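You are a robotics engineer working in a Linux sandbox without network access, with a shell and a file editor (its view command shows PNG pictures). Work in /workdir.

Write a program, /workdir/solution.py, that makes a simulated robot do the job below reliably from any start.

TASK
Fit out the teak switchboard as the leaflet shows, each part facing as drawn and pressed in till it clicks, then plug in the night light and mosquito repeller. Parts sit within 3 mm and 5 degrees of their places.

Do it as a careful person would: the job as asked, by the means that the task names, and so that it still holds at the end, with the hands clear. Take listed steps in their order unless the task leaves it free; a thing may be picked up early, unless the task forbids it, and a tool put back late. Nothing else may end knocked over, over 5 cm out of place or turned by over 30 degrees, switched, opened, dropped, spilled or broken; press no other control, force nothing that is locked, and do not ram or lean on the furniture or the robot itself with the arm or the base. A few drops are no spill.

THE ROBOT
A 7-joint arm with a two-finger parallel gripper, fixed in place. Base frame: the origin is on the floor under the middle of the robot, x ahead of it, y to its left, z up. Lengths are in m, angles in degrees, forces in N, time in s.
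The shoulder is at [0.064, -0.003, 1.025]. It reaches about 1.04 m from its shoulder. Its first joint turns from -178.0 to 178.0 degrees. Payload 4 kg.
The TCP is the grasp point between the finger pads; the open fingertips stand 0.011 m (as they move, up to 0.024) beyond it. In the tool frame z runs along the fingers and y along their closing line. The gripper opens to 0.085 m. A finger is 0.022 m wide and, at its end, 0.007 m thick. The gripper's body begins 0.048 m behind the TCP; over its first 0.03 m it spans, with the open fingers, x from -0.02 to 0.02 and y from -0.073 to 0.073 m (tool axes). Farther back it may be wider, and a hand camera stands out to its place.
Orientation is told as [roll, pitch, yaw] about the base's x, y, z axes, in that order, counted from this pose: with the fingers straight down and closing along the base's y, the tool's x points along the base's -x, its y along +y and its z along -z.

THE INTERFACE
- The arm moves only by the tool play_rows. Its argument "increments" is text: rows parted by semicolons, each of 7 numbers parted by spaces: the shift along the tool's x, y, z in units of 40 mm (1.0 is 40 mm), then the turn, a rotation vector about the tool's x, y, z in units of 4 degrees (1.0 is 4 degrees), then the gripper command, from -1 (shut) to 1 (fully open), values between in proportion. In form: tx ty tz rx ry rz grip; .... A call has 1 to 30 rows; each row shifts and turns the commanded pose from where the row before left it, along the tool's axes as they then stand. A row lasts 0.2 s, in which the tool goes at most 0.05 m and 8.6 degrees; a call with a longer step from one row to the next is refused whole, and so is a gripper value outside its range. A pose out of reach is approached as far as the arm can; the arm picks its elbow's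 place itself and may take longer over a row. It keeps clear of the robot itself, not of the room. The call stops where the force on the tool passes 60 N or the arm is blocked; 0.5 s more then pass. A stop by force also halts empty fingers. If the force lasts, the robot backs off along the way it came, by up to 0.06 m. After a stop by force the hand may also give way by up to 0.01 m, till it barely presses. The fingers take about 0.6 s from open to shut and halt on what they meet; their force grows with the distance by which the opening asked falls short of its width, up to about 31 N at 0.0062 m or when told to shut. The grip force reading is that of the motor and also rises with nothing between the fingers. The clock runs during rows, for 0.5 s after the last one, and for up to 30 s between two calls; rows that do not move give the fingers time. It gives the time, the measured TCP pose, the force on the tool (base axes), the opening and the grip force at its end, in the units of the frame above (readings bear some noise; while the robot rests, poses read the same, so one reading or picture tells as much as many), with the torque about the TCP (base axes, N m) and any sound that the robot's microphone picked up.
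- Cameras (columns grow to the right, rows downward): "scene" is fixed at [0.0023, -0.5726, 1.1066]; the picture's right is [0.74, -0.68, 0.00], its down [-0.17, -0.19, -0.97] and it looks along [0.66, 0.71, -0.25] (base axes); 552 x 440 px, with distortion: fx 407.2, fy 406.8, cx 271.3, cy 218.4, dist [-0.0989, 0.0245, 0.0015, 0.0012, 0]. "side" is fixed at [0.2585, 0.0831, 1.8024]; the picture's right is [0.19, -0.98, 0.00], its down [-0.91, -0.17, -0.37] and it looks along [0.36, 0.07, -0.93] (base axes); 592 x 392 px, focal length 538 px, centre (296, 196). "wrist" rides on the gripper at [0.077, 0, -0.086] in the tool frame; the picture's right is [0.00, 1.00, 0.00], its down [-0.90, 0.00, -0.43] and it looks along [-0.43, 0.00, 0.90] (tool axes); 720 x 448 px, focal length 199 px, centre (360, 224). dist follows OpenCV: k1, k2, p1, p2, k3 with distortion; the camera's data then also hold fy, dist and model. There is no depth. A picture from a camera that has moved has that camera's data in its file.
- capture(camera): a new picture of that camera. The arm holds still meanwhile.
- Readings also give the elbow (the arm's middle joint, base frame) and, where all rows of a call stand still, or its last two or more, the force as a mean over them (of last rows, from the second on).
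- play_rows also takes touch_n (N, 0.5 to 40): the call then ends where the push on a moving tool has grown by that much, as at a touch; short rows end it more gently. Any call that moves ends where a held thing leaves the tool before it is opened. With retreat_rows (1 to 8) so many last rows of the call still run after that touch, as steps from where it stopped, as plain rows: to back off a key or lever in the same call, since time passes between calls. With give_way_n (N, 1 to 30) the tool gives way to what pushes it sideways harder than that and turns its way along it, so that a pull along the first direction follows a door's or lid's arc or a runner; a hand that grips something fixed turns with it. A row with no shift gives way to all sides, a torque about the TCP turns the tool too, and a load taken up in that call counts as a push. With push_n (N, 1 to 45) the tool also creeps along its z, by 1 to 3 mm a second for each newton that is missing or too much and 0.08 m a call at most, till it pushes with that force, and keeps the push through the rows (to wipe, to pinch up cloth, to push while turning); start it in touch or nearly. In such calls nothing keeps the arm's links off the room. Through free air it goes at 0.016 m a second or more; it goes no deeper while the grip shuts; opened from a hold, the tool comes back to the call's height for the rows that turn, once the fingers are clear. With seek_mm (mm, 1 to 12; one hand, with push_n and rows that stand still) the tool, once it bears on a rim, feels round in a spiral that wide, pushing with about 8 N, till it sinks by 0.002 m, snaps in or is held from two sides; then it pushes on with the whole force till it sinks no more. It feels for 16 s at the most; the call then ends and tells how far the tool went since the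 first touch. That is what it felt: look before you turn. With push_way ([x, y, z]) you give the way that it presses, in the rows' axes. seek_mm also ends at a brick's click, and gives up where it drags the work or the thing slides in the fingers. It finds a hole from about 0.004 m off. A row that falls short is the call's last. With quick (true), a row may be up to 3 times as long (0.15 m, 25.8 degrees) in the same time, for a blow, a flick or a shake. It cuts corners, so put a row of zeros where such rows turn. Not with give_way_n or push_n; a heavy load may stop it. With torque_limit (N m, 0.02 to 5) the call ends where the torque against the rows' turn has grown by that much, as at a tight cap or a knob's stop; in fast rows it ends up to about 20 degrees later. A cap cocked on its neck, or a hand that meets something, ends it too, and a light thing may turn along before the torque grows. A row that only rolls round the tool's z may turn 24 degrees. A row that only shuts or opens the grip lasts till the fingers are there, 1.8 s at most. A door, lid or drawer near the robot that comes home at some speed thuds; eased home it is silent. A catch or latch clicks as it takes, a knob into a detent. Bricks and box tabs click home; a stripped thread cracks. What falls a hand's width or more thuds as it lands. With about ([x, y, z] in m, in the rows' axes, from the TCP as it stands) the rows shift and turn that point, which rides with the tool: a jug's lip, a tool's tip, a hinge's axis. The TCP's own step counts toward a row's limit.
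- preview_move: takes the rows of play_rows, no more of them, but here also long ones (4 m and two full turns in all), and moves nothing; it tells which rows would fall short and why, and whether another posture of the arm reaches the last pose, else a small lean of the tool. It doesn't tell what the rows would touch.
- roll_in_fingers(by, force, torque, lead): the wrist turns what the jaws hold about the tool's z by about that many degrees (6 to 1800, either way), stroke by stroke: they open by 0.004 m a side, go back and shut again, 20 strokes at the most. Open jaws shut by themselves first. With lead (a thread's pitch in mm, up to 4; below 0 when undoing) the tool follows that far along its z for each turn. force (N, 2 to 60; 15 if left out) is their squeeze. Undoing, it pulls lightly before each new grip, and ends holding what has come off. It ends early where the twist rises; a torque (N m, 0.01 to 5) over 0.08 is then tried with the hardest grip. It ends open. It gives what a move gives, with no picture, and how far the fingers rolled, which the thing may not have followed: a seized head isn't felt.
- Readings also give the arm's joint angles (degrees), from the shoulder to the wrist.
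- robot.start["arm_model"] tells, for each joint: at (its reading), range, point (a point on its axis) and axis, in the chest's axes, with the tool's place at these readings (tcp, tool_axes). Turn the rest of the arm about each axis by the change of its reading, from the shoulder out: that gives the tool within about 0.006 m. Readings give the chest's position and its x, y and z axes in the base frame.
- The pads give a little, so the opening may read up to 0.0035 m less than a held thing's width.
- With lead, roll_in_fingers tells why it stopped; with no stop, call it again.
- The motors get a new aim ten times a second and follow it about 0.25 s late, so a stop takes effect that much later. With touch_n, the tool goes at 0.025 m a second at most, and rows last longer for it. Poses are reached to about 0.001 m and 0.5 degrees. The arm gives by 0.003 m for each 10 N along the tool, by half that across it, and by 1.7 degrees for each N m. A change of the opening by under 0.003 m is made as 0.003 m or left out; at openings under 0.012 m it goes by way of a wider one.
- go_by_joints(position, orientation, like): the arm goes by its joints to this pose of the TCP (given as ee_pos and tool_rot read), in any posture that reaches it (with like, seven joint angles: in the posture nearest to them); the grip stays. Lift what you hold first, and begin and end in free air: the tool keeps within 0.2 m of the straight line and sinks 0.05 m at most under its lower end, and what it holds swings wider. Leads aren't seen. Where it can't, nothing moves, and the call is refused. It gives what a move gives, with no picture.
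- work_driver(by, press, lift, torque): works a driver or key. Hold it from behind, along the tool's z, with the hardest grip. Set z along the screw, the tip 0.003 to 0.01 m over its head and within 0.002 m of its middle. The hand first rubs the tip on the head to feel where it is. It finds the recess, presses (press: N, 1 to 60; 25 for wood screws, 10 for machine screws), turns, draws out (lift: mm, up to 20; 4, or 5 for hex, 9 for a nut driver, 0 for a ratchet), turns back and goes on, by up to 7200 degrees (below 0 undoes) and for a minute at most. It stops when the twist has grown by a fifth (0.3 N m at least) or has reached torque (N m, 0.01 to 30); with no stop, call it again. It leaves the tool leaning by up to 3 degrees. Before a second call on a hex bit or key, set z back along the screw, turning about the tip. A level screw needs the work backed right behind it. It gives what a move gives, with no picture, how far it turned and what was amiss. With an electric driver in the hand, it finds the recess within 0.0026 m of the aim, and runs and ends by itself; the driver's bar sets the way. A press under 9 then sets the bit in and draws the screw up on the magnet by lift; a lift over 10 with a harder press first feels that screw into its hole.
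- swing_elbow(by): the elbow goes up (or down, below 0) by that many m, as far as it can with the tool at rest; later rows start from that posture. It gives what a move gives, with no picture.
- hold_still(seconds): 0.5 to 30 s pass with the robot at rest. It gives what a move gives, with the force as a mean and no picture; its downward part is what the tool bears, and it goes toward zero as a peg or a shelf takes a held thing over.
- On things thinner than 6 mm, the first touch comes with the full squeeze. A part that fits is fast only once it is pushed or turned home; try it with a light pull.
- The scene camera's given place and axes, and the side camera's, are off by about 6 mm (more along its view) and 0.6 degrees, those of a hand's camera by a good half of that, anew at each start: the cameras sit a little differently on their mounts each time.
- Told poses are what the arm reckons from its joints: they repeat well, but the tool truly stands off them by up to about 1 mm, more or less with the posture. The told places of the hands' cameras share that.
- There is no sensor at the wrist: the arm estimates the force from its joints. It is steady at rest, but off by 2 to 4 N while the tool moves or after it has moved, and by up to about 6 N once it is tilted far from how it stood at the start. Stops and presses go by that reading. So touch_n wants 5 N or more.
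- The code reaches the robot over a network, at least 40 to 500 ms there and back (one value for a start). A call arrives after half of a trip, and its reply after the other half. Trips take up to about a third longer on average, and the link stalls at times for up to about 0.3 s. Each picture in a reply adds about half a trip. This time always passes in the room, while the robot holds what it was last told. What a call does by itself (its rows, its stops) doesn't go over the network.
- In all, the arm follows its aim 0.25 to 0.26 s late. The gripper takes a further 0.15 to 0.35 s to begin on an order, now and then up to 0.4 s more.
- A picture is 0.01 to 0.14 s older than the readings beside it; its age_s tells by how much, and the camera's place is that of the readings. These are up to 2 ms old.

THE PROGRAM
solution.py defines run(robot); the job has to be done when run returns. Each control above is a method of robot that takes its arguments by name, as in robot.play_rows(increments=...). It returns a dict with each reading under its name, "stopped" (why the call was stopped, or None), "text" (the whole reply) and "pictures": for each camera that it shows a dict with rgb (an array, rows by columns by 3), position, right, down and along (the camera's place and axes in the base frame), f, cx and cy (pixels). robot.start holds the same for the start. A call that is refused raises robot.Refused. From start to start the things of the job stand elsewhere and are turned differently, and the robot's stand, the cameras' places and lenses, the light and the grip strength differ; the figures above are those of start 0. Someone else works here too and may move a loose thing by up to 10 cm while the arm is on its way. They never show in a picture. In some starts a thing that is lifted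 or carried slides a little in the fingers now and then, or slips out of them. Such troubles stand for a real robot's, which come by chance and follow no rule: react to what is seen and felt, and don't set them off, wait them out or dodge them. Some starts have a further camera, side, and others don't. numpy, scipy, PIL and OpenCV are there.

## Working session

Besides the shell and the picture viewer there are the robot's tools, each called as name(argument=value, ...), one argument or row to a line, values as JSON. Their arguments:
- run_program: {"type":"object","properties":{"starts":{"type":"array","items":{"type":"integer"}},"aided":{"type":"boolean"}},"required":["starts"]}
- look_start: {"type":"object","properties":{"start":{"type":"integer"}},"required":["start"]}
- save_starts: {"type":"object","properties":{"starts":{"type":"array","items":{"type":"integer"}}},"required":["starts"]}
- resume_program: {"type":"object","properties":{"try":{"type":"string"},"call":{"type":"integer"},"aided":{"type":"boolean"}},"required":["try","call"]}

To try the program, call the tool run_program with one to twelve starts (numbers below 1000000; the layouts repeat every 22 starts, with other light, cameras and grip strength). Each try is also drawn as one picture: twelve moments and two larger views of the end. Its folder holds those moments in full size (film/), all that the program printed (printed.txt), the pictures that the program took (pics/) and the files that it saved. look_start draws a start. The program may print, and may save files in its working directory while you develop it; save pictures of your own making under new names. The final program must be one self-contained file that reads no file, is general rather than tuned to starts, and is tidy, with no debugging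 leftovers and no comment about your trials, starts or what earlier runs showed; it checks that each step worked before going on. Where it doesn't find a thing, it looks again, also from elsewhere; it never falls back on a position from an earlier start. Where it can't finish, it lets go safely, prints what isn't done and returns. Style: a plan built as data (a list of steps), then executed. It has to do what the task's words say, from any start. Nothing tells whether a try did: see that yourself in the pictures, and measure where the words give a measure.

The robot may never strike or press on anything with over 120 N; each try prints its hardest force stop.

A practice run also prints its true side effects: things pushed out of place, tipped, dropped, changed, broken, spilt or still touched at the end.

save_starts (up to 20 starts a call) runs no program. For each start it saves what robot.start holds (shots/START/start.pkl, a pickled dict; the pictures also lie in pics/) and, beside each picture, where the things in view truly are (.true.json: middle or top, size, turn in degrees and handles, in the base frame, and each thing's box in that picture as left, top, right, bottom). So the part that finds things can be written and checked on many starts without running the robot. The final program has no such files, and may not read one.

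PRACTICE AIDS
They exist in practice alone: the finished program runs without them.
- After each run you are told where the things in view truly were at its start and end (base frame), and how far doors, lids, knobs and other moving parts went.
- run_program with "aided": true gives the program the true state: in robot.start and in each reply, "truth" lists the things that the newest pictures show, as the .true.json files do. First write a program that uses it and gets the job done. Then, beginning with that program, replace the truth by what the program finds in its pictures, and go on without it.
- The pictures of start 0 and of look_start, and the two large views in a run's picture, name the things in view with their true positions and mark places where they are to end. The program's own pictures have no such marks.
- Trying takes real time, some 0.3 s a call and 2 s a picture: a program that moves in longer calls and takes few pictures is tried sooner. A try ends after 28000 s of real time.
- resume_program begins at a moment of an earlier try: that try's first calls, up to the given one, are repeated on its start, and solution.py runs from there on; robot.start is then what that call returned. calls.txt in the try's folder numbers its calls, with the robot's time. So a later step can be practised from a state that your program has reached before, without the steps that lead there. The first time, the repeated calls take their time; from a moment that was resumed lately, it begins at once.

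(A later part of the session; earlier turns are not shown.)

View /workdir/v/a.png

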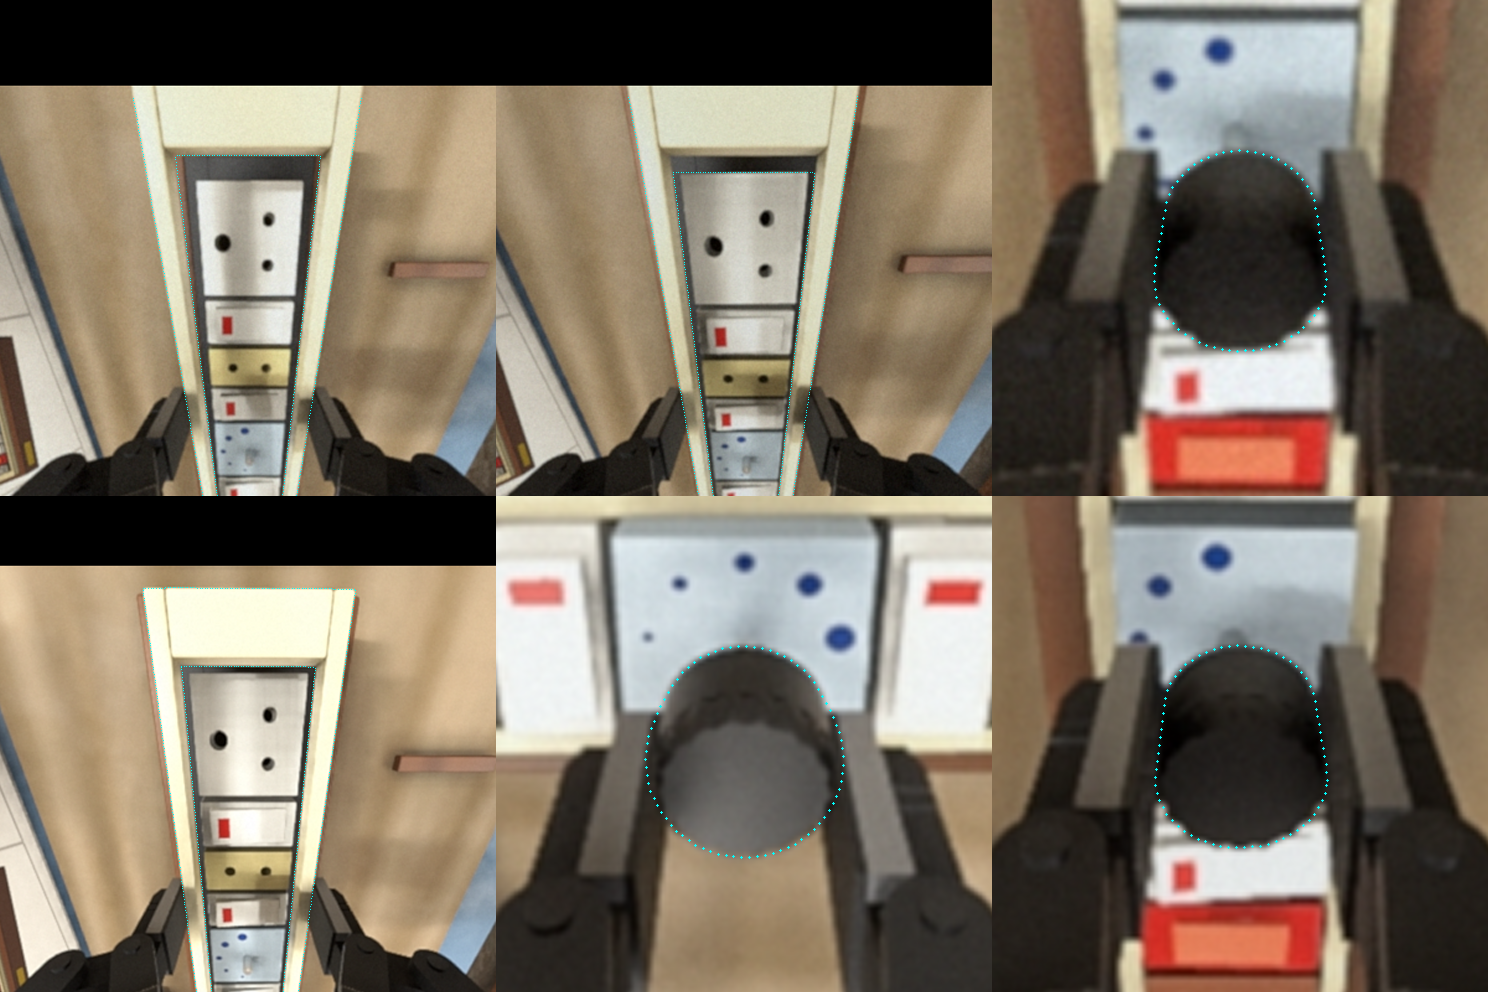

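```bash
cd /workdir && wc -l src/*.py && cat src/00_head.py src/10_solid.py src/12_colour.py src/15_models.py
```

```text
   93 src/00_head.py
   62 src/10_solid.py
   48 src/12_colour.py
  133 src/15_models.py
  487 src/20_vision.py
  150 src/30_arm.py
  203 src/40_plan.py
  222 src/50_look.py
  244 src/60_job.py
 1642 total
"""Fit out the teak switchboard as the leaflet shows, then plug in the night light and the mosquito repeller.

The hand camera finds the board and the loose parts by fitting shape models to its pictures. Each part is
fetched (and laid down and taken anew until it can be held the right way), lined up over its place by sight,
let in, pressed home and checked. The order of the work is the list PLAN at the end of the file.
Models are given in millimetres, all else in metres; poses are 4 x 4 matrices in the robot's base frame.
"""
import itertools
from collections import Counter, namedtuple
from copy import copy
from functools import cache, cached_property

import cv2
import numpy as np
from scipy.ndimage import gaussian_filter
from scipy.spatial import ConvexHull
from scipy.spatial.transform import Rotation

MM = 0.001
X, Y, Z = np.eye(3)


class Trouble(Exception):
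    """Something did not go as meant; the text says what."""


# ---------------------------------------------------------------- poses

def pose(position=(0, 0, 0), rotation=None):
    T = np.eye(4)
    T[:3, 3] = position
    if rotation is not None:
        T[:3, :3] = rotation
    return T


def turn(axis, degrees):
    return Rotation.from_rotvec(np.asarray(axis, float) * np.radians(degrees)).as_matrix()


def inverse(T):
    return pose(-T[:3, :3].T @ T[:3, 3], T[:3, :3].T)


def apply(T, points):
    return np.asarray(points) @ T[:3, :3].T + T[:3, 3]


def shifted(T, by):
    return pose(by) @ T


def from_twist(twist):
    return pose(twist[:3], Rotation.from_rotvec(twist[3:]).as_matrix())


def to_twist(T):
    return np.r_[T[:3, 3], Rotation.from_matrix(T[:3, :3]).as_rotvec()]


def heading_of(direction):
    return np.degrees(np.arctan2(direction[1], direction[0]))


def level(T, height):
    return pose([*T[:2, 3], height], turn(Z, heading_of(T[:3, 0])))


def apart(A, B):
    """Distance (m) and angle (degrees) between two poses."""
    twist = to_twist(inverse(A) @ B)
    return np.linalg.norm(twist[:3]), np.degrees(np.linalg.norm(twist[3:]))


def between(A, B, share):
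    return A @ from_twist(to_twist(inverse(A) @ B) * share)


def unit(v):
    return v / np.linalg.norm(v, axis=-1, keepdims=True)


def ramp(value, start, end):
    """0 at the start and before it, 1 at the end and beyond."""
    return np.clip((value - start) / (end - start), 0, 1)


def sphere_points(n):
    k = np.arange(n) + 0.5
    z, a = 1 - 2 * k / n, np.pi * (1 + 5 ** 0.5) * k
    return np.c_[np.sqrt(1 - z * z) * np.cos(a), np.sqrt(1 - z * z) * np.sin(a), z]


# ---------------------------------------------------------------- shapes

class Solid:
    """A convex piece of one colour. A mark is a flat patch on a face: it is seen but takes no room."""

    def __init__(self, colour, points, mark=False, rounding=0.0):
        self.colour, self.mark, self.rounding = colour, mark, rounding * MM
        self.points = np.asarray(points, float) * MM
        self.planes = np.unique(ConvexHull(self.points).equations.round(7), axis=0)
        low, high = self.points.min(0), self.points.max(0)
        self.middle, self.half = (low + high) / 2, (high - low) / 2

    def moved(self, by):
        return Solid(self.colour, (self.points + by) / MM, self.mark, self.rounding / MM)


def block(colour, width, depth, z0, z1, x=0, y=0, rounding=0, mark=False):
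    signs = np.array(list(itertools.product((-1, 1), repeat=3)))
    points = signs * (np.array([width, depth, z1 - z0]) / 2 - rounding)
    if rounding:
        corner = unit(np.array([c for c in itertools.product((0.0, 1.0), repeat=3) if any(c)]))
        points = (points[:, None] + rounding * signs[:, None] * corner).reshape(-1, 3)
    return Solid(colour, points + [x, y, (z0 + z1) / 2], mark, rounding)


def lathe(colour, profile, x=0, y=0, sides=12, mark=False, rounding=0):
    """A round piece from (z, diameter) pairs."""
    a = np.arange(sides) * 2 * np.pi / sides
    rings = [np.c_[x + d / 2 * np.cos(a), y + d / 2 * np.sin(a), np.full(sides, z)] for z, d in profile]
    return Solid(colour, np.vstack(rings), mark, rounding)


def ball(colour, diameter, z):
    return Solid(colour, sphere_points(120) * diameter / 2 + [0, 0, z], rounding=diameter / 2)


def patch(colour, width, depth, z, x=0, y=0):
    return block(colour, width, depth, z - 0.05, z + 0.05, x, y, mark=True)


def dot(colour, diameter, z, x=0, y=0):
    return lathe(colour, [(z - 0.05, diameter), (z + 0.05, diameter)], x, y, mark=True)


def pin(diameter, x, y):
    return lathe("brass", [(0, diameter), (-11.5, diameter), (-14, diameter / 2)], x, y, sides=8)


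def cast(solids, origin, rays):
    """For each ray the index of the first solid that it meets (-1: none) and 1 / its distance in ray lengths."""
    index, nearness, ways = np.full(len(rays), -1), np.zeros(len(rays)), unit(rays)
    for i, solid in enumerate(solids):
        to, gap = solid.middle - origin, solid.planes[:, :3] @ origin + solid.planes[:, 3]
        chosen, front = np.flatnonzero((ways @ to) ** 2 >= to @ to - solid.half @ solid.half), gap > 0
        if len(chosen) and front.any():
            w = (solid.planes[:, :3] / -(gap[:, None] + 1e-12)) @ rays[chosen].T
            enter = w[front].min(0)
            hit = (enter > w[~front].max(0)) & (enter > nearness[chosen])
            index[chosen[hit]], nearness[chosen[hit]] = i, enter[hit]
    return index, nearness


# Each material's shades from deep shadow to gloss, under a light that shows the wooden mat as MAT_COLOUR.
MAT_COLOUR = np.array([170, 142, 108])
SHADES = {
    "white": [(116, 108, 96), (178, 169, 158), (223, 221, 218), (247, 246, 246), (296, 295, 294)],
    "dark": [(32, 26, 21), (50, 45, 41), (85, 82, 80), (100, 97, 95), (128, 124, 121)],
    "black": [(26, 21, 15), (40, 35, 30), (54, 50, 46), (75, 70, 66), (150, 143, 138)],
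    "hole": [(26, 14, 6), (60, 50, 36), (95, 88, 76), (140, 132, 122)],
    "steel": [(110, 108, 104), (155, 155, 154), (205, 200, 196)],
    "red": [(85, 21, 12), (150, 36, 26), (215, 42, 36), (255, 65, 58), (275, 150, 145)],
    "salmon": [(110, 37, 18), (160, 57, 29), (235, 112, 76), (275, 150, 115)],
    "brown": [(62, 36, 20), (100, 60, 38), (155, 88, 58), (168, 102, 72), (215, 180, 165)],
    "yellow": [(112, 92, 56), (175, 152, 98), (222, 208, 148), (255, 244, 180), (285, 278, 225)],
    "blue": [(40, 60, 110), (52, 80, 142), (110, 120, 165)],
    "green": [(43, 87, 41), (68, 142, 68), (88, 186, 92), (125, 220, 128)],
    "orange": [(90, 45, 16), (150, 75, 26), (215, 115, 45), (270, 155, 78), (290, 210, 160)],
    "brass": [(83, 42, 6), (125, 86, 32), (175, 136, 70), (245, 210, 135)],
    "cream": [(100, 80, 53), (170, 150, 112), (220, 208, 175), (255, 248, 220), (295, 288, 258)],
    "teak": [(58, 36, 21), (105, 68, 45), (148, 100, 73), (175, 128, 102)],
    "grey": [(80, 76, 73), (97, 94, 93), (120, 116, 114)],
    "slot": [(9, 6, 4), (22, 19, 18), (36, 28, 25), (100, 72, 52)],
    "mat": [(75, 60, 44), (135, 110, 83), (165, 138, 105), (182, 152, 117), (212, 180, 141)],
    "pine": [(74, 50, 27), (150, 112, 70), (212, 168, 114), (228, 186, 130), (256, 214, 156)],
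    "table": [(70, 80, 90), (118, 138, 153), (135, 158, 177), (168, 192, 214)],
}
COLOURS = [*SHADES, "other", "hand"]
MAT, OTHER, HAND = (COLOURS.index(name) for name in ("mat", "other", "hand"))
LEVELS = 52


def colour_code(rgb):
    return (np.clip(rgb, 0, 255) // 5).astype(np.int32) @ np.array([LEVELS ** 2, LEVELS, 1], np.int32)


def colour_table(mat_colour, cast_doubt=0.015):
    """The log likelihood of each material for each colour code, under the light that gives the mat this colour."""
    rng, rows, count = np.random.default_rng(0), [], 40000
    for shades in map(np.array, SHADES.values()):
        along = rng.uniform(0, len(shades) - 1, count)
        rgb = np.stack([np.interp(along, range(len(shades)), channel) for channel in shades.T], axis=1)
        rgb += rng.normal(size=(count, 3)) * (cast_doubt * rgb + 0.03 * np.ptp(rgb, axis=1, keepdims=True))
        rgb *= np.exp(rng.normal(0, 0.1, (count, 1))) * mat_colour / MAT_COLOUR
        counts = np.bincount(colour_code(rgb), minlength=LEVELS ** 3).reshape([LEVELS] * 3).astype(np.float32)
        row = (0.9 * gaussian_filter(counts, 0.55) + 0.1 * gaussian_filter(counts, 1.7)).ravel()
        rows.append(row / row.mean())
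    rows += [0.3 * np.max(rows, axis=0)] * 2
    return np.log(np.array(rows, np.float32) + 2)


class Model:
    """A rigid thing made of solids; the first solid is the one whose colour gives it away."""

    def __init__(self, solids, symmetry=1, lookalikes=1):
        self.solids = solids
        self.points = np.vstack([s.points for s in solids])
        self.low, self.high = self.points.min(0), self.points.max(0)
        self.middle = (self.low + self.high) / 2
        self.radius = np.linalg.norm(self.points - self.middle, axis=1).max()
        self.colours = sorted({COLOURS.index(s.colour) for s in solids})
        self.details = [COLOURS.index(s.colour) for s in solids if s.mark or s.colour == "brass"]
        self.same = [pose(rotation=turn(Z, 360 * i / symmetry)) for i in range(symmetry)]
        self.alike = [pose(rotation=turn(Z, 360 * i / lookalikes)) for i in range(lookalikes)]

    @cached_property
    def silhouettes(self):
        """For each of DIRECTIONS: evenly spread surface points seen from there, their colours, the area of each."""
        count, rng = 160, np.random.default_rng(0)
        across = np.linspace(-self.radius, self.radius, 44)
        points, colours, areas = [], [], []
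        for direction in DIRECTIONS:
            u = unit(np.cross(direction, [0.3, 0.5, 0.8]))
            eye = self.middle + 0.2 * direction
            rays = (across[:, None, None] * u + across[None, :, None] * np.cross(direction, u)).reshape(-1, 3)
            rays = rays - 0.2 * direction
            index, nearness = cast(self.solids, eye, rays)
            seen = np.flatnonzero(index >= 0)
            chosen = rng.permutation(seen[np.linspace(0, len(seen) - 1, count).astype(int)])
            points.append(eye + rays[chosen] / nearness[chosen, None])
            colours.append([self.colours.index(COLOURS.index(self.solids[i].colour)) for i in index[chosen]])
            areas.append(len(seen) * (across[1] - across[0]) ** 2)
        return np.array(points, np.float32), np.array(colours), np.array(areas)


DIRECTIONS = sphere_points(300)


def module(colour, width, *details, **turns):
    """A module: its origin is under the middle of its face plate, y is toward the back of the case."""
    body = block("dark", width - 3, 38, -20, 0, rounding=1)
    return Model([block(colour, width, 45, 0, 16, rounding=0.6), body, *details], **turns)


def rocker():
    paddle = [[x, y, z] for x in (-7.6, 7.6) for y in (-17.4, 17.4) for z in (15, 18.3 + 0.09 * y)]
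    lamp = [[x, y, z + 0.09 * y] for x in (-4.9, 4.9) for y in (8.7, 14) for z in (18.3, 18.4)]
    return module("white", 23, Solid("white", paddle), Solid("red", lamp, mark=True), lookalikes=2)


def regulator():
    angles = np.radians(np.arange(10, 171, 40))
    steps = [dot("blue", 1.8 + i, 16, -18 * np.cos(a), 18 * np.sin(a)) for i, a in enumerate(angles)]
    return module("white", 47, lathe("steel", [(16, 6), (25, 6), (27, 3)], rounding=2), *steps, lookalikes=4)


MODELS = {
    "rocker": rocker(),
    "fuse module": module("brown", 23, dot("hole", 7, 16, 0, 13), dot("hole", 7, 16, 0, -13), symmetry=2),
    "indicator": module("red", 23, block("salmon", 13.5, 28, 16, 18), symmetry=2),
    "fan regulator": regulator(),
    "two-pin socket": module("yellow", 23, dot("hole", 5.8, 16, 0, 9.5), dot("hole", 5.8, 16, 0, -9.5), symmetry=2),
    "three-pin socket": module("white", 47, dot("hole", 7.8, 16, 0, 12.5), dot("hole", 5.8, 16, 9.5, -8.5),
                               dot("hole", 5.8, 16, -9.5, -8.5), lookalikes=4),
    "cover frame": Model([block("cream", 312, 6.2, 0, 12, 0, 26.4), block("cream", 312, 6.2, 0, 12, 0, -26.4),
                          block("cream", 15.8, 59, 0, 12, 148.2), block("cream", 15.8, 59, 0, 12, -148.2)], symmetry=2),
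    "regulator cap": Model([lathe("black", [(0, 26), (18, 26)], sides=24, rounding=8)], symmetry=12),
    "fuse carrier": Model([block("white", 14, 36, 4, 24, rounding=2), block("white", 20.6, 42, 0, 8, rounding=1.5),
                           pin(5.5, 0, 13), pin(5.5, 0, -13)], symmetry=2),
    "night light": Model([ball("green", 33, 35.5), block("white", 24, 40, 0, 20, rounding=3),
                          pin(4.6, 0, 9.5), pin(4.6, 0, -9.5)], symmetry=2),
    "mosquito repeller": Model([block("orange", 40, 42, 0, 28, rounding=4),
                                lathe("white", [(28, 26), (36, 26)], sides=16, rounding=4), dot("dark", 16, 36),
                                pin(6.6, 0, 12.5), pin(4.6, 9.5, -8.5), pin(4.6, -9.5, -8.5)], lookalikes=4),
}

# The board's origin is the middle of the case's top; x runs from the labelled end along the slots, y to the back.
SLOT_X = (-128, -102, -76, -50, -12, 26, 52, 78, 116)
MAT_Z, TABLE_Z = -44, -56
CASE = Model([block("teak", 336, 88, MAT_Z, 0, rounding=1), patch("grey", 305, 61.4, 0),
              *(patch("slot", 44.8 if i in (4, 8) else 20.8, 38.8, 0.1, x) for i, x in enumerate(SLOT_X))])
STANDS = Model([*(block("pine", 56, 56, MAT_Z, MAT_Z + 16, x, 42) for x in (-260, 245, 335)),
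                *(block("teak", 10, 66, MAT_Z, MAT_Z + 8, x, -130) for x in (-98, 98))])
BENCH = Model([block("mat", 880, 340, TABLE_Z, MAT_Z, 0, -20), block("table", 1500, 600, TABLE_Z - 30, TABLE_Z, -70, 50),
               *STANDS.solids])
BASKET = Model([block("other", 260, 400, TABLE_Z, 38, -615, 53, rounding=10)])
LEAFLET = Model([block("other", 490, 30, 0, 325, 0, 15)])
LEAFLET_POSE = pose(np.array([0, 160, TABLE_Z]) * MM, turn(X, -33.5))


def fingertip(opening):
    """How far the fingertips stand beyond the TCP: they swing forward as they shut."""
    return np.sqrt(0.05715 ** 2 - (opening / 2 - 0.005) ** 2) - 0.0327


def hand_boxes(opening):
    """The hand as boxes (x0, x1, y0, y1, z0, z1) in the tool's axes; the first two are the fingers."""
    h, t = opening / 2 / MM, fingertip(opening) / MM
    half = [(-11, 11, h, h + 7.5, t - 38, t), (-14, 14, h, h + 17, t - 52, t - 37), (-20, 20, 0, h + 31, -70, t - 48)]
    mirrored = [box for x0, x1, y0, y1, z0, z1 in half for box in ((x0, x1, y0, y1, z0, z1), (x0, x1, -y1, -y0, z0, z1))]
    return mirrored + [(-20, 20, -73, 73, -105, -60), (-36, 36, -38, 38, -145, -78), (-55, -36, -24, 24, -120, -82),
                       (62, 99, -18, 18, -114, -79), (36, 82, -46, 46, -165, -138), (-44, 44, -44, 44, -330, -145)]


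def hand_solids(opening, margin):
    """What of the hand shows in its camera's pictures, grown by a margin (mm)."""
    h, t = opening / 2 / MM, fingertip(opening) / MM
    boxes = [*hand_boxes(opening)[:4], (-20, 20, -73, 73, -105, -53), (-36, 36, -38, 38, -145, -78)]
    shapes = [list(itertools.product(box[:2], box[2:4], box[4:])) for box in boxes]
    link = [(h - 3, t - 47), (h + 33, t - 47), (min(h - 3, 9), -58), (h + 33, -70)]
    shapes += [[(x, side * y, z) for x in (-20, 20) for y, z in link] for side in (1, -1)]
    corners = margin * np.array(list(itertools.product((-1, 1), repeat=3)))
    return [Solid("hand", (np.array(shape)[:, None] + corners).reshape(-1, 3)) for shape in shapes]


class Thing:
    """A model at a pose."""

    def __init__(self, name, model, at):
        self.name, self.model, self.pose = name, model, at

    @property
    def middle(self):
        return apply(self.pose, self.model.middle)

    def at(self, new_pose):
        return Thing(self.name, self.model, new_pose)


def fixtures(bench):
    """What stands fast, given the pose of the mat."""
    return [Thing("bench", BENCH, bench), Thing("basket", BASKET, bench), Thing("leaflet", LEAFLET, bench @ LEAFLET_POSE)]
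```

```bash
cd /workdir && cat src/20_vision.py
```

```text
# ---------------------------------------------------------------- pictures

class Camera:
    """What is known of the hand camera: its place on the tool, the error of that, and how it shows colours."""

    def __init__(self, picture, tool):
        u, _, vt = np.linalg.svd(np.c_[picture["right"], picture["down"], picture["along"]])
        self.place = inverse(tool) @ pose(picture["position"], u @ vt)
        self.error, self.doubt, self.table = np.eye(4), 6, colour_table(1.05 * MAT_COLOUR, 0.05)

    def balance(self, views, things):
        mat = np.vstack([view.rgb[::8, ::8][view.render(things, stride=8)[0] == MAT] for view in views])
        self.table = colour_table(np.median(mat, axis=0))
        for view in views:
            view.correct(self)


class View:
    """A picture of the hand camera, with the tool's pose and the opening at that time."""

    def __init__(self, camera, picture, tool, opening):
        self.rgb = picture["rgb"].astype(np.float32)
        self.focal, self.centre = picture["f"], np.array([picture["cx"], picture["cy"]]) - 0.5
        self.size, self.code = np.array(self.rgb.shape[1::-1]), colour_code(self.rgb)
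        self.tool, self.told, self.opening = tool, tool @ camera.place, opening
        self.correct(camera)

    def correct(self, camera):
        self.pose, self.table = self.told @ camera.error, camera.table
        self.hand = [Thing("hand", Model(hand_solids(self.opening, camera.doubt)), self.tool)]

    def cover(self, held):
        """From now on count a held thing as part of the hand."""
        grown = [Solid("hand", (s.points + 1.2 * MM * np.sign(s.points - s.middle)) / MM) for s in held.model.solids]
        self.hand = [*self.hand, Thing("hand", Model(grown), held.pose)]

    @property
    def eye(self):
        return self.pose[:3, 3]

    def project(self, points):
        local = (points - self.eye) @ self.pose[:3, :3]
        return local[..., :2] / np.maximum(local[..., 2:], 1e-3) * self.focal + self.centre

    def depth(self, point):
        return (point - self.eye) @ self.pose[:3, 2]

    def inside(self, pixels, border=0):
        return np.all((pixels >= border) & (pixels < self.size - 1 - border), axis=-1)

    def trace(self, things, pixels):
        """What each pixel should show: its colour, its nearness (1 / depth), the thing and the solid."""
        rays = np.c_[(pixels - self.centre) / self.focal, np.ones(len(pixels))] @ self.pose[:3, :3].T
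        ways = unit(rays)
        colour, nearness = np.full(len(rays), OTHER), np.zeros(len(rays))
        owner, piece = np.full(len(rays), -1), np.full(len(rays), -1)
        for number, thing in enumerate([*things, *self.hand]):
            to = thing.middle - self.eye
            chosen = np.flatnonzero((ways @ to) ** 2 >= to @ to - thing.model.radius ** 2)
            if len(chosen):
                back = inverse(thing.pose)
                index, near = cast(thing.model.solids, apply(back, self.eye), rays[chosen] @ back[:3, :3].T)
                first = near > nearness[chosen]
                chosen, index = chosen[first], index[first]
                colour[chosen] = np.array([COLOURS.index(s.colour) for s in thing.model.solids])[index]
                nearness[chosen], owner[chosen], piece[chosen] = near[first], number, index
        return colour, nearness, owner, piece

    def render(self, things, low=(0, 0), high=None, stride=1):
        high = self.size if high is None else high
        u, v = np.meshgrid(np.arange(low[0], high[0], stride), np.arange(low[1], high[1], stride))
        return [layer.reshape(u.shape) for layer in self.trace(things, np.c_[u.ravel(), v.ravel()].astype(float))]

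    def evidence(self, colour, expected, code):
        """How much better a colour explains these pixels than what is expected there."""
        usual = np.maximum(self.table[expected, code], self.table[MAT, code] - 1.5)
        return np.clip(self.table[colour, code] - usual, -4, 4) * (expected != HAND)


class Window:
    """The evidence for the colours of a model in the part of a picture around a point."""

    def __init__(self, view, model, point, others, reach=0.015):
        self.view, self.model = view, model
        corners = view.project(point + (model.radius + reach) * 1.1 * DIRECTIONS[::6])
        self.low = np.clip(corners.min(0), 0, view.size - 2).astype(int)
        self.high = np.clip(corners.max(0), self.low + 2, view.size).astype(int)
        expected, self.nearness = view.render(others, self.low, self.high)[:2]
        code = view.code[self.low[1]:self.high[1], self.low[0]:self.high[0]]
        self.open = (expected != HAND) & (self.nearness * (view.depth(point) - 0.6 * model.radius) < 1)
        self.maps = np.array([view.evidence(c, expected, code) * self.open for c in model.colours])
        self.scale = view.focal / max(view.depth(point), 0.03)

    def blurred(self, blur):
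        maps = [cv2.GaussianBlur(m, (0, 0), max(0.5, blur * self.scale)) for m in self.maps.astype(np.float32)]
        return np.pad(maps, ((0, 0), (1, 1), (1, 1)))

    def rough(self, maps, rotations, origins, count, shifts=np.zeros((1, 3))):
        """Evidence (times m^2) for many poses at once, each at several shifts, from a few surface points."""
        points, colours, areas = self.model.silhouettes
        middles = origins + rotations @ self.model.middle
        seen_from = (np.einsum("nij,ni->nj", rotations, self.view.eye - middles) @ DIRECTIONS.T).argmax(1)
        pixels = self.view.project(points[seen_from, :count] @ rotations.transpose(0, 2, 1) + origins[:, None])
        pixels = (pixels - self.low + 1.5).astype(np.float32)
        layer = colours[seen_from, :count] * maps[0].size
        height, width = maps.shape[1:]
        scores = []
        for du, dv in self.view.project(middles.mean(0) + shifts) - self.view.project(middles.mean(0)):
            u = np.clip(pixels[..., 0] + np.float32(du), 0, width - 1).astype(np.int32)
            v = np.clip(pixels[..., 1] + np.float32(dv), 0, height - 1).astype(np.int32)
            scores.append(maps.take(layer + v * width + u).mean(1))
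        return np.array(scores).T * areas[seen_from, None]

    def exact(self, thing):
        """Sums over the pixels that the thing would cover (in m^2): of evidence, of area, and of how much better
        its small details (marks, pins) explain theirs than its main colour would."""
        colour, nearness, owner, _ = self.view.render([thing], self.low, self.high)
        v, u = np.nonzero((owner == 0) & self.open & (nearness > 0.99 * self.nearness))
        slant = self.view.depth(thing.middle) / np.linalg.norm(thing.middle - self.view.eye)
        gained = self.maps[np.searchsorted(self.model.colours, colour[v, u]), v, u]
        plain = self.maps[self.model.colours.index(COLOURS.index(self.model.solids[0].colour)), v, u]
        detail = np.isin(colour[v, u], self.model.details)
        return np.array([gained.sum(), len(u), (gained - np.maximum(plain, 0))[detail].sum()]) * slant / self.scale ** 2


# ---------------------------------------------------------------- fitting outlines

def outline(thing, view, others):
    """Points on the thing's visible outlines: in its own frame, as pixels, their outward normals, their colours."""
    parts = []
    for number, solid in enumerate(thing.model.solids):
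        world = apply(thing.pose, solid.points)
        depth, pixels = view.depth(world), view.project(world)
        if depth.min() < 0.005:
            continue
        a = cv2.convexHull(pixels.astype(np.float32), returnPoints=False)[:, 0]
        b = np.roll(a, -1)
        side = pixels[b] - pixels[a]
        length = np.linalg.norm(side, axis=1) + 1e-9
        ends = np.cumsum(length)
        step = max(2.0, ends[-1] / 400)
        along = np.arange(step / 2, ends[-1], step)
        k = np.searchsorted(ends, along)
        share = 1 - (ends[k] - along) / length[k]
        true_share = share * depth[a[k]] / (share * depth[a[k]] + (1 - share) * depth[b[k]])
        local = solid.points[a[k]] + true_share[:, None] * (solid.points[b[k]] - solid.points[a[k]])
        parts.append(np.c_[local, pixels[a[k]] + share[:, None] * side[k], side[k, ::-1] * [1, -1] / length[k, None],
                           np.full(len(k), number)])
    rows = np.vstack(parts) if parts else np.zeros((0, 8))
    rows = rows[view.inside(rows[:, 3:5], 8)]
    pixels, normals = rows[:, 3:5], rows[:, 5:7]
    colour, nearness, owner, piece = (layer.reshape(2, -1) for layer in view.trace(
        [thing, *others], np.vstack([pixels - 1.2 * normals, pixels + 1.5 * normals])))
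    good = (owner[0] == 0) & (piece[0] == rows[:, 7]) & (colour[0] != colour[1]) & (colour[1] != HAND)
    return rows[good, :3], pixels[good], normals[good], colour[0, good]


def find_edges(thing, view, others, reach):
    """Look across each outline for the true edge: the points (own frame), the edge's pixels and the normals."""
    points, pixels, normals, colours = outline(thing, view, others)
    if not len(points):
        return points, pixels, normals
    offsets = np.arange(-reach - 2, reach + 2.01, 0.5)
    line = (pixels[:, None] + offsets[:, None] * normals[:, None]).astype(np.float32)
    beside = (0.7 * normals[:, None, ::-1] * [1, -1]).astype(np.float32)
    profile = sum(cv2.remap(view.rgb, line + k * beside, None, cv2.INTER_CUBIC) for k in (-1, 0, 1)) / 3
    nearest = np.clip(np.rint(line).astype(int), 0, view.size - 1)
    likely = view.table[colours[:, None], view.code[nearest[..., 1], nearest[..., 0]]]
    step = np.linalg.norm(profile[:, 5:-1] - profile[:, 1:-5], axis=2)
    middle, offsets = step[:, 1:-1], offsets[4:-4]
    peak = (middle >= step[:, :-2]) & (middle >= step[:, 2:]) & (middle > 12)
    fitting = np.clip(likely[:, :-8] - likely[:, 8:], -1.5, 2.5)
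    merit = np.where(peak, 0.5 * np.log(middle + 1) + 0.5 * fitting - 0.7 * (offsets / reach) ** 2, -np.inf)
    rows, k = np.flatnonzero(peak.any(1)), merit.argmax(1)[peak.any(1)]
    before, best, after = step[rows, k], step[rows, k + 1], step[rows, k + 2]
    found = offsets[k] + 0.25 * (before - after) / np.minimum(before - 2 * best + after, -1e-6)
    return points[rows], pixels[rows] + found[:, None] * normals[rows], normals[rows]


def edge_errors(view, at, edges):
    """Pixels between outline and edges, and how they grow with a twist of the thing and of the camera."""
    points, pixels, normals = edges
    relative = inverse(view.pose) @ at
    seen = apply(relative, points)
    flat = seen[:, :2] / seen[:, 2:]
    errors = ((flat * view.focal + view.centre - pixels) * normals).sum(1)
    slope = np.c_[normals, -(normals * flat).sum(1)] * view.focal / seen[:, 2:]
    own = slope @ relative[:3, :3]
    return errors, np.c_[own, np.cross(points, own)], -np.c_[slope, np.cross(seen, slope)]


def edge_weights(errors, reach):
    """Stray edges count little, and since neighbours err alike a picture counts as some forty edge points."""
    return 1 / (1 + (errors / (0.25 * reach)) ** 2) / (0.15 * reach) ** 2 * min(1.0, 40 / max(len(errors), 1))


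def spread(millimetres, degrees):
    return np.r_[np.multiply(millimetres, MM) * np.ones(3), np.radians(degrees) * np.ones(3)]


def fit(thing, views, others, sigma=spread(10, 20), frame=None, prior=None, reaches=(4, 3, 2, 2)):
    """Move a thing's outlines onto the edges in the views. It is held to a prior pose by sigma, in a frame's axes."""
    at = thing.pose
    prior = at if prior is None else prior
    axes = np.eye(3) if frame is None else frame[:3, :3].T @ prior[:3, :3]
    hold = np.kron(np.eye(2), axes) / sigma[:, None]
    for reach in reaches:
        found = [find_edges(thing.at(at), view, others, reach) for view in views]
        for _ in range(4):
            A, b = hold.T @ hold, -hold.T @ hold @ to_twist(inverse(prior) @ at)
            for view, edges in zip(views, found):
                errors, J, _ = edge_errors(view, at, edges)
                weighted = J.T * edge_weights(errors, reach)
                A, b = A + weighted @ J, b - weighted @ errors
            at = at @ from_twist(np.linalg.solve(A, b))
    return thing.at(at)


def outline_share(thing, views, others, fewest=20):
    """The share of a thing's visible outlines that lie on edges."""
    close = total = 0
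    for view in views:
        total += len(outline(thing, view, others)[0])
        close += np.sum(abs(edge_errors(view, thing.pose, find_edges(thing, view, others, 2))[0]) < 1.0)
    return close / max(total, fewest)


def calibrate(case, views, height=None):
    """Fit the level case and the camera's error on its mount together; the case's height may be known by touch.
    Returns both and the share of the case's outlines that then lie on edges."""
    at, mount, free = case.pose, np.eye(4), [0, 1, 2, 5]
    hold = np.diag(np.r_[0, 0, 0 if height is None else (0.05 * MM) ** -2, 0, spread(4, 0.5) ** -2])
    views = [copy(view) for view in views]
    for reach in (22, 16, 12, 8, 5, 3, 2, 2) if height is None else (8, 5, 3, 2, 2):
        found = [find_edges(case.at(at), view, [], reach) for view in views]
        for _ in range(5):
            A, b = hold.copy(), -hold @ np.r_[0, 0, at[2, 3] - (height or 0), 0, to_twist(mount)]
            for view, edges in zip(views, found):
                errors, own, camera = edge_errors(view, at, edges)
                J = np.c_[own[:, free], camera]
                weighted = J.T * edge_weights(errors, reach) * 4 * min(1, len(errors) / 400)
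                A, b = A + weighted @ J, b - weighted @ errors
            step = np.linalg.solve(A + 1e-3 * np.eye(10), b)
            at, mount = at @ from_twist(np.r_[step[:3], 0, 0, step[3]]), mount @ from_twist(step[4:])
            for view in views:
                view.pose = view.told @ mount
    return case.at(at), mount, outline_share(case.at(at), views, [])


# ---------------------------------------------------------------- finding things

Sighting = namedtuple("Sighting", "thing evidence match details")
ANY_TURN = np.array([Rotation.align_vectors([d], [Z])[0].as_matrix() @ turn(Z, a)
                     for d in sphere_points(110) for a in range(0, 360, 20)])


def best_views(views, point, count):
    """The views that show a point best: near, from above, not behind the hand."""
    def merit(view):
        pixel = view.project(point)
        if not view.inside(pixel, 15) or view.trace([], pixel[None])[0][0] == HAND:
            return 0
        to = view.eye - point
        return to[2] / (to @ to)
    return [view for worth, view in sorted(((merit(v), v) for v in views), key=lambda p: -p[0])[:count] if worth > 0]


def judge(thing, windows):
    evidence, area, details = sum(window.exact(thing) for window in windows)
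    return Sighting(thing, (evidence + 2 * details) / len(windows), evidence / max(area, 2e-4), details / len(windows))


def climb(windows, at, shift, angle, rounds=9):
    """Improve a pose by trying many small changes of it, less and less bold. Returns the pose and its evidence."""
    rng, middle = np.random.default_rng(1), windows[0].model.middle
    maps = [window.blurred(1.2 * MM) for window in windows]
    rotation, centre = at[:3, :3], apply(at, middle)
    for k in range(rounds):
        twists = rng.normal(size=(140, 6)) * spread(shift / MM, angle) * 0.76 ** k
        twists[0] = 0
        rotations = Rotation.from_rotvec(twists[:, 3:]).as_matrix() @ rotation
        origins = centre + twists[:, :3] - rotations @ middle
        scores = sum(w.rough(m, rotations, origins, 160)[:, 0] for w, m in zip(windows, maps))
        best = twists[np.argsort(-scores)[:7]].mean(0)
        rotation, centre = Rotation.from_rotvec(best[3:]).as_matrix() @ rotation, centre + best[:3]
    return pose(centre - rotation @ middle, rotation), scores.max() / len(windows)


def face(thing, views, others, windows):
    """Fit a thing in each of the turns that look alike. Returns the best, and its lead in evidence over the next."""
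    fitted = fit(thing, views, others)
    turned = [fit(fitted.at(fitted.pose @ T), views, others, reaches=(3, 2)) for T in thing.model.alike[1:]]
    ranked = sorted((judge(t, windows) for t in [fitted, *turned]), key=lambda s: -s.evidence)
    return ranked[0], ranked[0].evidence - ranked[1].evidence if turned else np.inf


class Hunch:
    """The guess that a spot of a part's main colour is that part; cheaply scored in every turn, pursued if good."""

    def __init__(self, name, point, views, others):
        self.name, self.point, self.others, self.views = name, point, others, best_views(views, point, 4)
        self.model, self.score = MODELS[name], 0
        if self.views:
            self.windows = [Window(view, self.model, point, others, 0.025) for view in self.views]
            shifts = np.array(list(itertools.product((-6, 0, 6), (-6, 0, 6), (-12, -4, 4)))) * MM
            origins = point - ANY_TURN @ self.model.solids[0].middle
            scores = np.mean([w.rough(w.blurred(2.5 * MM), ANY_TURN, origins, 32, shifts) for w in self.windows[:3]], 0)
            self.scores, self.origins, self.score = scores.max(1), origins + shifts[scores.argmax(1)], scores.max()

    def pursue(self):
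        scores, starts = self.scores.copy(), []
        while len(starts) < 6 and scores.max() > 0.7 * self.score:
            k = scores.argmax()
            starts.append(climb(self.windows, pose(self.origins[k], ANY_TURN[k]), 4 * MM, 12))
            for T in self.model.same + self.model.alike:
                scores[np.einsum("nij,ij->n", ANY_TURN, ANY_TURN[k] @ T[:3, :3]) > 1 + 2 * np.cos(0.7)] = -np.inf
        starts.sort(key=lambda start: -start[1])
        fitted = [judge(fit(Thing(self.name, self.model, at), self.views, self.others), self.windows)
                  for at, score in starts[:3] if score >= starts[0][1] - 0.15 * abs(starts[0][1])]
        return face(max(fitted, key=lambda s: s.evidence).thing, self.views, self.others, self.windows)[0]


def spots(counts, views, known, bench):
    """For each colour so many points over the table where the views agree on it and nothing known explains it."""
    x, y = np.meshgrid(np.arange(-0.54, 0.68, 4 * MM), np.arange(-0.28, 0.2, 4 * MM))
    grid = apply(bench, np.stack([np.stack([x, y, np.full_like(x, z * MM)], -1) for z in (-40, -28, -14, 4, 24)]))
    totals, weights = {colour: np.zeros(grid.shape[:3]) for colour in counts}, np.full(grid.shape[:3], 0.2)
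    for view in views:
        expected, nearness = view.render(known, stride=3)[:2]
        pixels, down = view.project(grid), unit(view.eye - grid)[..., 2]
        u, v = np.moveaxis(np.clip(pixels / 3 + 0.5, 0, view.size // 3 - 1).astype(int), -1, 0)
        weight = down.clip(0) ** 3 * view.inside(pixels)
        weight *= (expected[v, u] != HAND) & (nearness[v, u] * (view.depth(grid) - 0.02) < 1)
        weights += weight
        for colour, total in totals.items():
            total += weight * view.evidence(COLOURS.index(colour), expected, view.code[::3, ::3])[v, u]
    found = {colour: [] for colour in counts}
    for colour, total in totals.items():
        layers = np.array([cv2.GaussianBlur(layer, (0, 0), 1.3) for layer in np.maximum(total / weights, -1)])
        strength = layers.max(0)
        while len(found[colour]) < counts[colour] and strength.max() > 0.2:
            row, column = np.unravel_index(strength.argmax(), strength.shape)
            found[colour].append(grid[layers[:, row, column].argmax(), row, column])
            strength[np.hypot(x - x[row, column], y - y[row, column]) < 0.03] = -np.inf
    return found


def overlap(a, b):
    """Whether two things would stand in each other."""
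    def pierces(first, second):
        middles = apply(inverse(second.pose) @ first.pose, [s.middle for s in first.model.solids if not s.mark])
        return any(np.all(abs(middles - s.middle) < s.half + MM, axis=1).any() for s in second.model.solids)
    return pierces(a, b) or pierces(b, a)


def convincing(sighting, views, others):
    """A part is taken as seen if both its colours and its outlines are there."""
    return sighting.match > 0.8 and sighting.match * outline_share(sighting.thing, views, others) > 0.9


def still_there(thing, views, others):
    """Whether the views leave room for the belief that a thing is where it was."""
    windows = [Window(view, thing.model, thing.middle, others, 0) for view in best_views(views, thing.middle, 2)]
    evidence, area, _ = sum((window.exact(thing) for window in windows), np.zeros(3))
    return area < 2.5e-4 or evidence > 0.25 * area


def find_parts(names, views, known, bench):
    """Look for small parts of these names (one for each mention) among the known things; returns those found."""
    wanted, found = list(names), []
    while wanted:
        colours, others, count = [MODELS[name].solids[0].colour for name in wanted], known + found, len(found)
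        pale = colours.count("white") + colours.count("yellow")
        places = spots({c: 3 + (pale if c == "white" else 0) for c in colours}, views, others, bench)
        hunches = [Hunch(name, point, views, others) for name in sorted(set(wanted))
                   for point in places[MODELS[name].solids[0].colour]]
        sightings = []
        for hunch in sorted((h for h in hunches if h.score > 3e-4), key=lambda h: -h.score):
            rivals = [h.score for h in hunches if np.linalg.norm(h.point - hunch.point) < 0.02]
            peers = sorted((s.evidence for s in sightings if s.thing.name == hunch.name), reverse=True)
            ample = len(peers) > wanted.count(hunch.name) and peers[wanted.count(hunch.name)] > 2 * hunch.score
            if hunch.score > 0.7 * max(rivals) and not ample:
                sighting = hunch.pursue()
                if convincing(sighting, hunch.views, others):
                    sightings.append(sighting)
        sightings.sort(key=lambda s: -s.evidence)
        for rank, (thing, *_) in enumerate(sightings):
            if thing.name in wanted and not any(overlap(thing, s.thing) for s in sightings[:rank]):
                wanted.remove(thing.name)
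                found.append(thing)
        if len(found) == count:
            break
    return found


def tints(rgb):
    """Lightness, redness and blueness, on scales that a change of light only shifts."""
    red, green, blue = np.moveaxis(np.log(np.asarray(rgb, np.float32) + 30), -1, 0)
    return np.stack([green, 4 * (red - green), 2 * (blue - green)], axis=-1)


def from_above(views, points):
    """The colours at points of a level plane, blended from the views."""
    total, weights = 0, 0
    for view in views:
        free = (view.render([], stride=4)[0] != HAND).astype(np.float32)
        pixels, down = view.project(points).astype(np.float32), unit(view.eye - points)[..., 2]
        weight = cv2.remap(free, pixels / 4, None, cv2.INTER_NEAREST) * down.clip(0) ** 8
        total = total + cv2.remap(cv2.blur(view.rgb, (2, 2)), pixels, None, cv2.INTER_LINEAR) * weight[..., None]
        weights = weights + weight[..., None]
    return (total + 1e-5 * MAT_COLOUR) / (weights + 1e-5)


def sweep(model, views, heights, cell):
    """For each height of its top, the level pose at which a long thing seen from above is most like the pictures."""
    half = np.ceil((model.high[:2] + 0.02) / cell).astype(int)
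    x, y = np.meshgrid(*[np.arange(-3 * n - 1, 3 * n + 2) * cell / 3 for n in half])
    index = cast(model.solids, 10 * Z, np.c_[x.ravel(), y.ravel(), np.full(x.size, -10.0)])[0].reshape(x.shape)
    shades = np.array([np.median(SHADES[solid.colour], axis=0) for solid in model.solids] + [MAT_COLOUR])
    plan = cv2.resize(tints(shades)[index], tuple(2 * half + 1), interpolation=cv2.INTER_AREA)
    n, centre, found = int(0.55 / cell), np.mean([view.eye[:2] for view in views], axis=0), []
    x, y = np.meshgrid(*[np.arange(-n, n + 1) * cell] * 2)
    grain = np.random.default_rng(0).normal(0, 0.05, (*x.shape, 3)).astype(np.float32)
    for height in heights:
        picture, best = tints(from_above(views, np.stack([x + centre[0], y + centre[1], 0 * x + height], -1))), []
        for heading in np.arange(0, 180, np.degrees(1.4 * cell / model.radius)):
            turned = cv2.warpAffine(picture, cv2.getRotationMatrix2D((n, n), heading, 1), x.shape,
                                    borderValue=tints(MAT_COLOUR).tolist())
            _, score, _, corner = cv2.minMaxLoc(cv2.matchTemplate(turned + grain, plan, cv2.TM_CCOEFF_NORMED))
            best.append((score, heading, *(corner + half - n) * cell))
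        _, heading, along, across = max(best)
        found.append(pose([*centre, height], turn(Z, heading)) @ pose([along, across, -model.solids[0].points[:, 2].max()]))
    return found


def find_long(thing, views, known, candidates, sigma):
    """The case or the frame at the best of some rough poses, either way round; None if its outlines aren't there."""
    tries = [fit(thing.at(at @ pose(rotation=turn(Z, way))), views, known, sigma, reaches=(8, 6, 4, 3, 2, 2))
             for at in candidates for way in range(0, 360, 180 * len(thing.model.same))]
    shares = [outline_share(found, views, known, 200) for found in tries]
    return tries[np.argmax(shares)] if max(shares) >= 0.7 else None


def right_end_up(cap, views):
    """The round cap with its bore at the end that shows one, and spun so that its y axis is level."""
    rings = np.array([[r * np.cos(a), r * np.sin(a), 0] for r in (1, 3, 4.5, 7, 8.5, 10) for a in np.arange(12) / 1.9])
    vote = 0
    for view, (end, sign) in itertools.product(views, ((cap.model.low[2], -1), (cap.model.high[2], 1))):
        points = apply(cap.pose, rings * MM + end * Z)
        facing, pixels = sign * unit(view.eye - points[0]) @ cap.pose[:3, 2], view.project(points)
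        if facing > 0.4 and view.inside(pixels).all():
            light = np.log(cv2.remap(view.rgb, pixels[None].astype(np.float32), None, cv2.INTER_LINEAR)[0].sum(1) + 30)
            vote += sign * facing * (light[:36].std() - light[36:].std() - 0.06)
    axis = cap.pose[:3, 2] * (-1 if vote > 0 else 1)
    level = unit(np.cross(axis, Z if abs(axis[2]) < 0.9 else cap.middle * [1, 1, 0]))
    rotation = np.c_[np.cross(level, axis), level, axis]
    return cap.at(pose(cap.middle - rotation @ cap.model.middle, rotation))


def identify(part, views, others):
    """A part as it lies near where it was seen before (or None), and its lead in evidence over other facings."""
    hunch = Hunch(part.name, apply(part.pose, part.model.solids[0].middle), views, others)
    if not hunch.views:
        return None, 0
    sightings = [face(thing, hunch.views, others, hunch.windows) for thing in (part, hunch.pursue().thing)]
    best, lead = max(sightings, key=lambda pair: pair[0].evidence)
    if not convincing(best, hunch.views, others) or outline_share(best.thing, hunch.views, others) < 0.5:
        return None, 0
    return right_end_up(best.thing, views) if part.name == "regulator cap" else best.thing, lead


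def fit_held(guesses, view):
    """A part between the fingers, where it can have slid along the pads and turned about their closing line.
    Returns the best fit from near the guesses or, if that is poor, from farther off, and its share of edges."""
    view, tip = copy(view), view.tool @ pose(Z * 0.012)
    view.hand = []

    def fitted(part, handicap):
        part = fit(part, [view], [], spread((2, 0.3, 2), (0.8, 4, 0.8)), view.tool, reaches=(5, 4, 3, 2, 2))
        return part, outline_share(part, [view], []) - handicap

    found = [fitted(part, 0.03 * k) for k, part in enumerate(guesses)]
    if max(share for _, share in found) < 0.75:
        for x, z, angle in itertools.product((0, -5, 5), (0, 5, -5), (0, -12, 12, -26, 26)):
            slid = tip @ pose(np.array([x, 0, z]) * MM, turn(Y, angle)) @ inverse(tip) @ guesses[0].pose
            found.append(fitted(guesses[0].at(slid), 0.05 + abs(angle) / 300))
    return max(found, key=lambda pair: pair[1])
```

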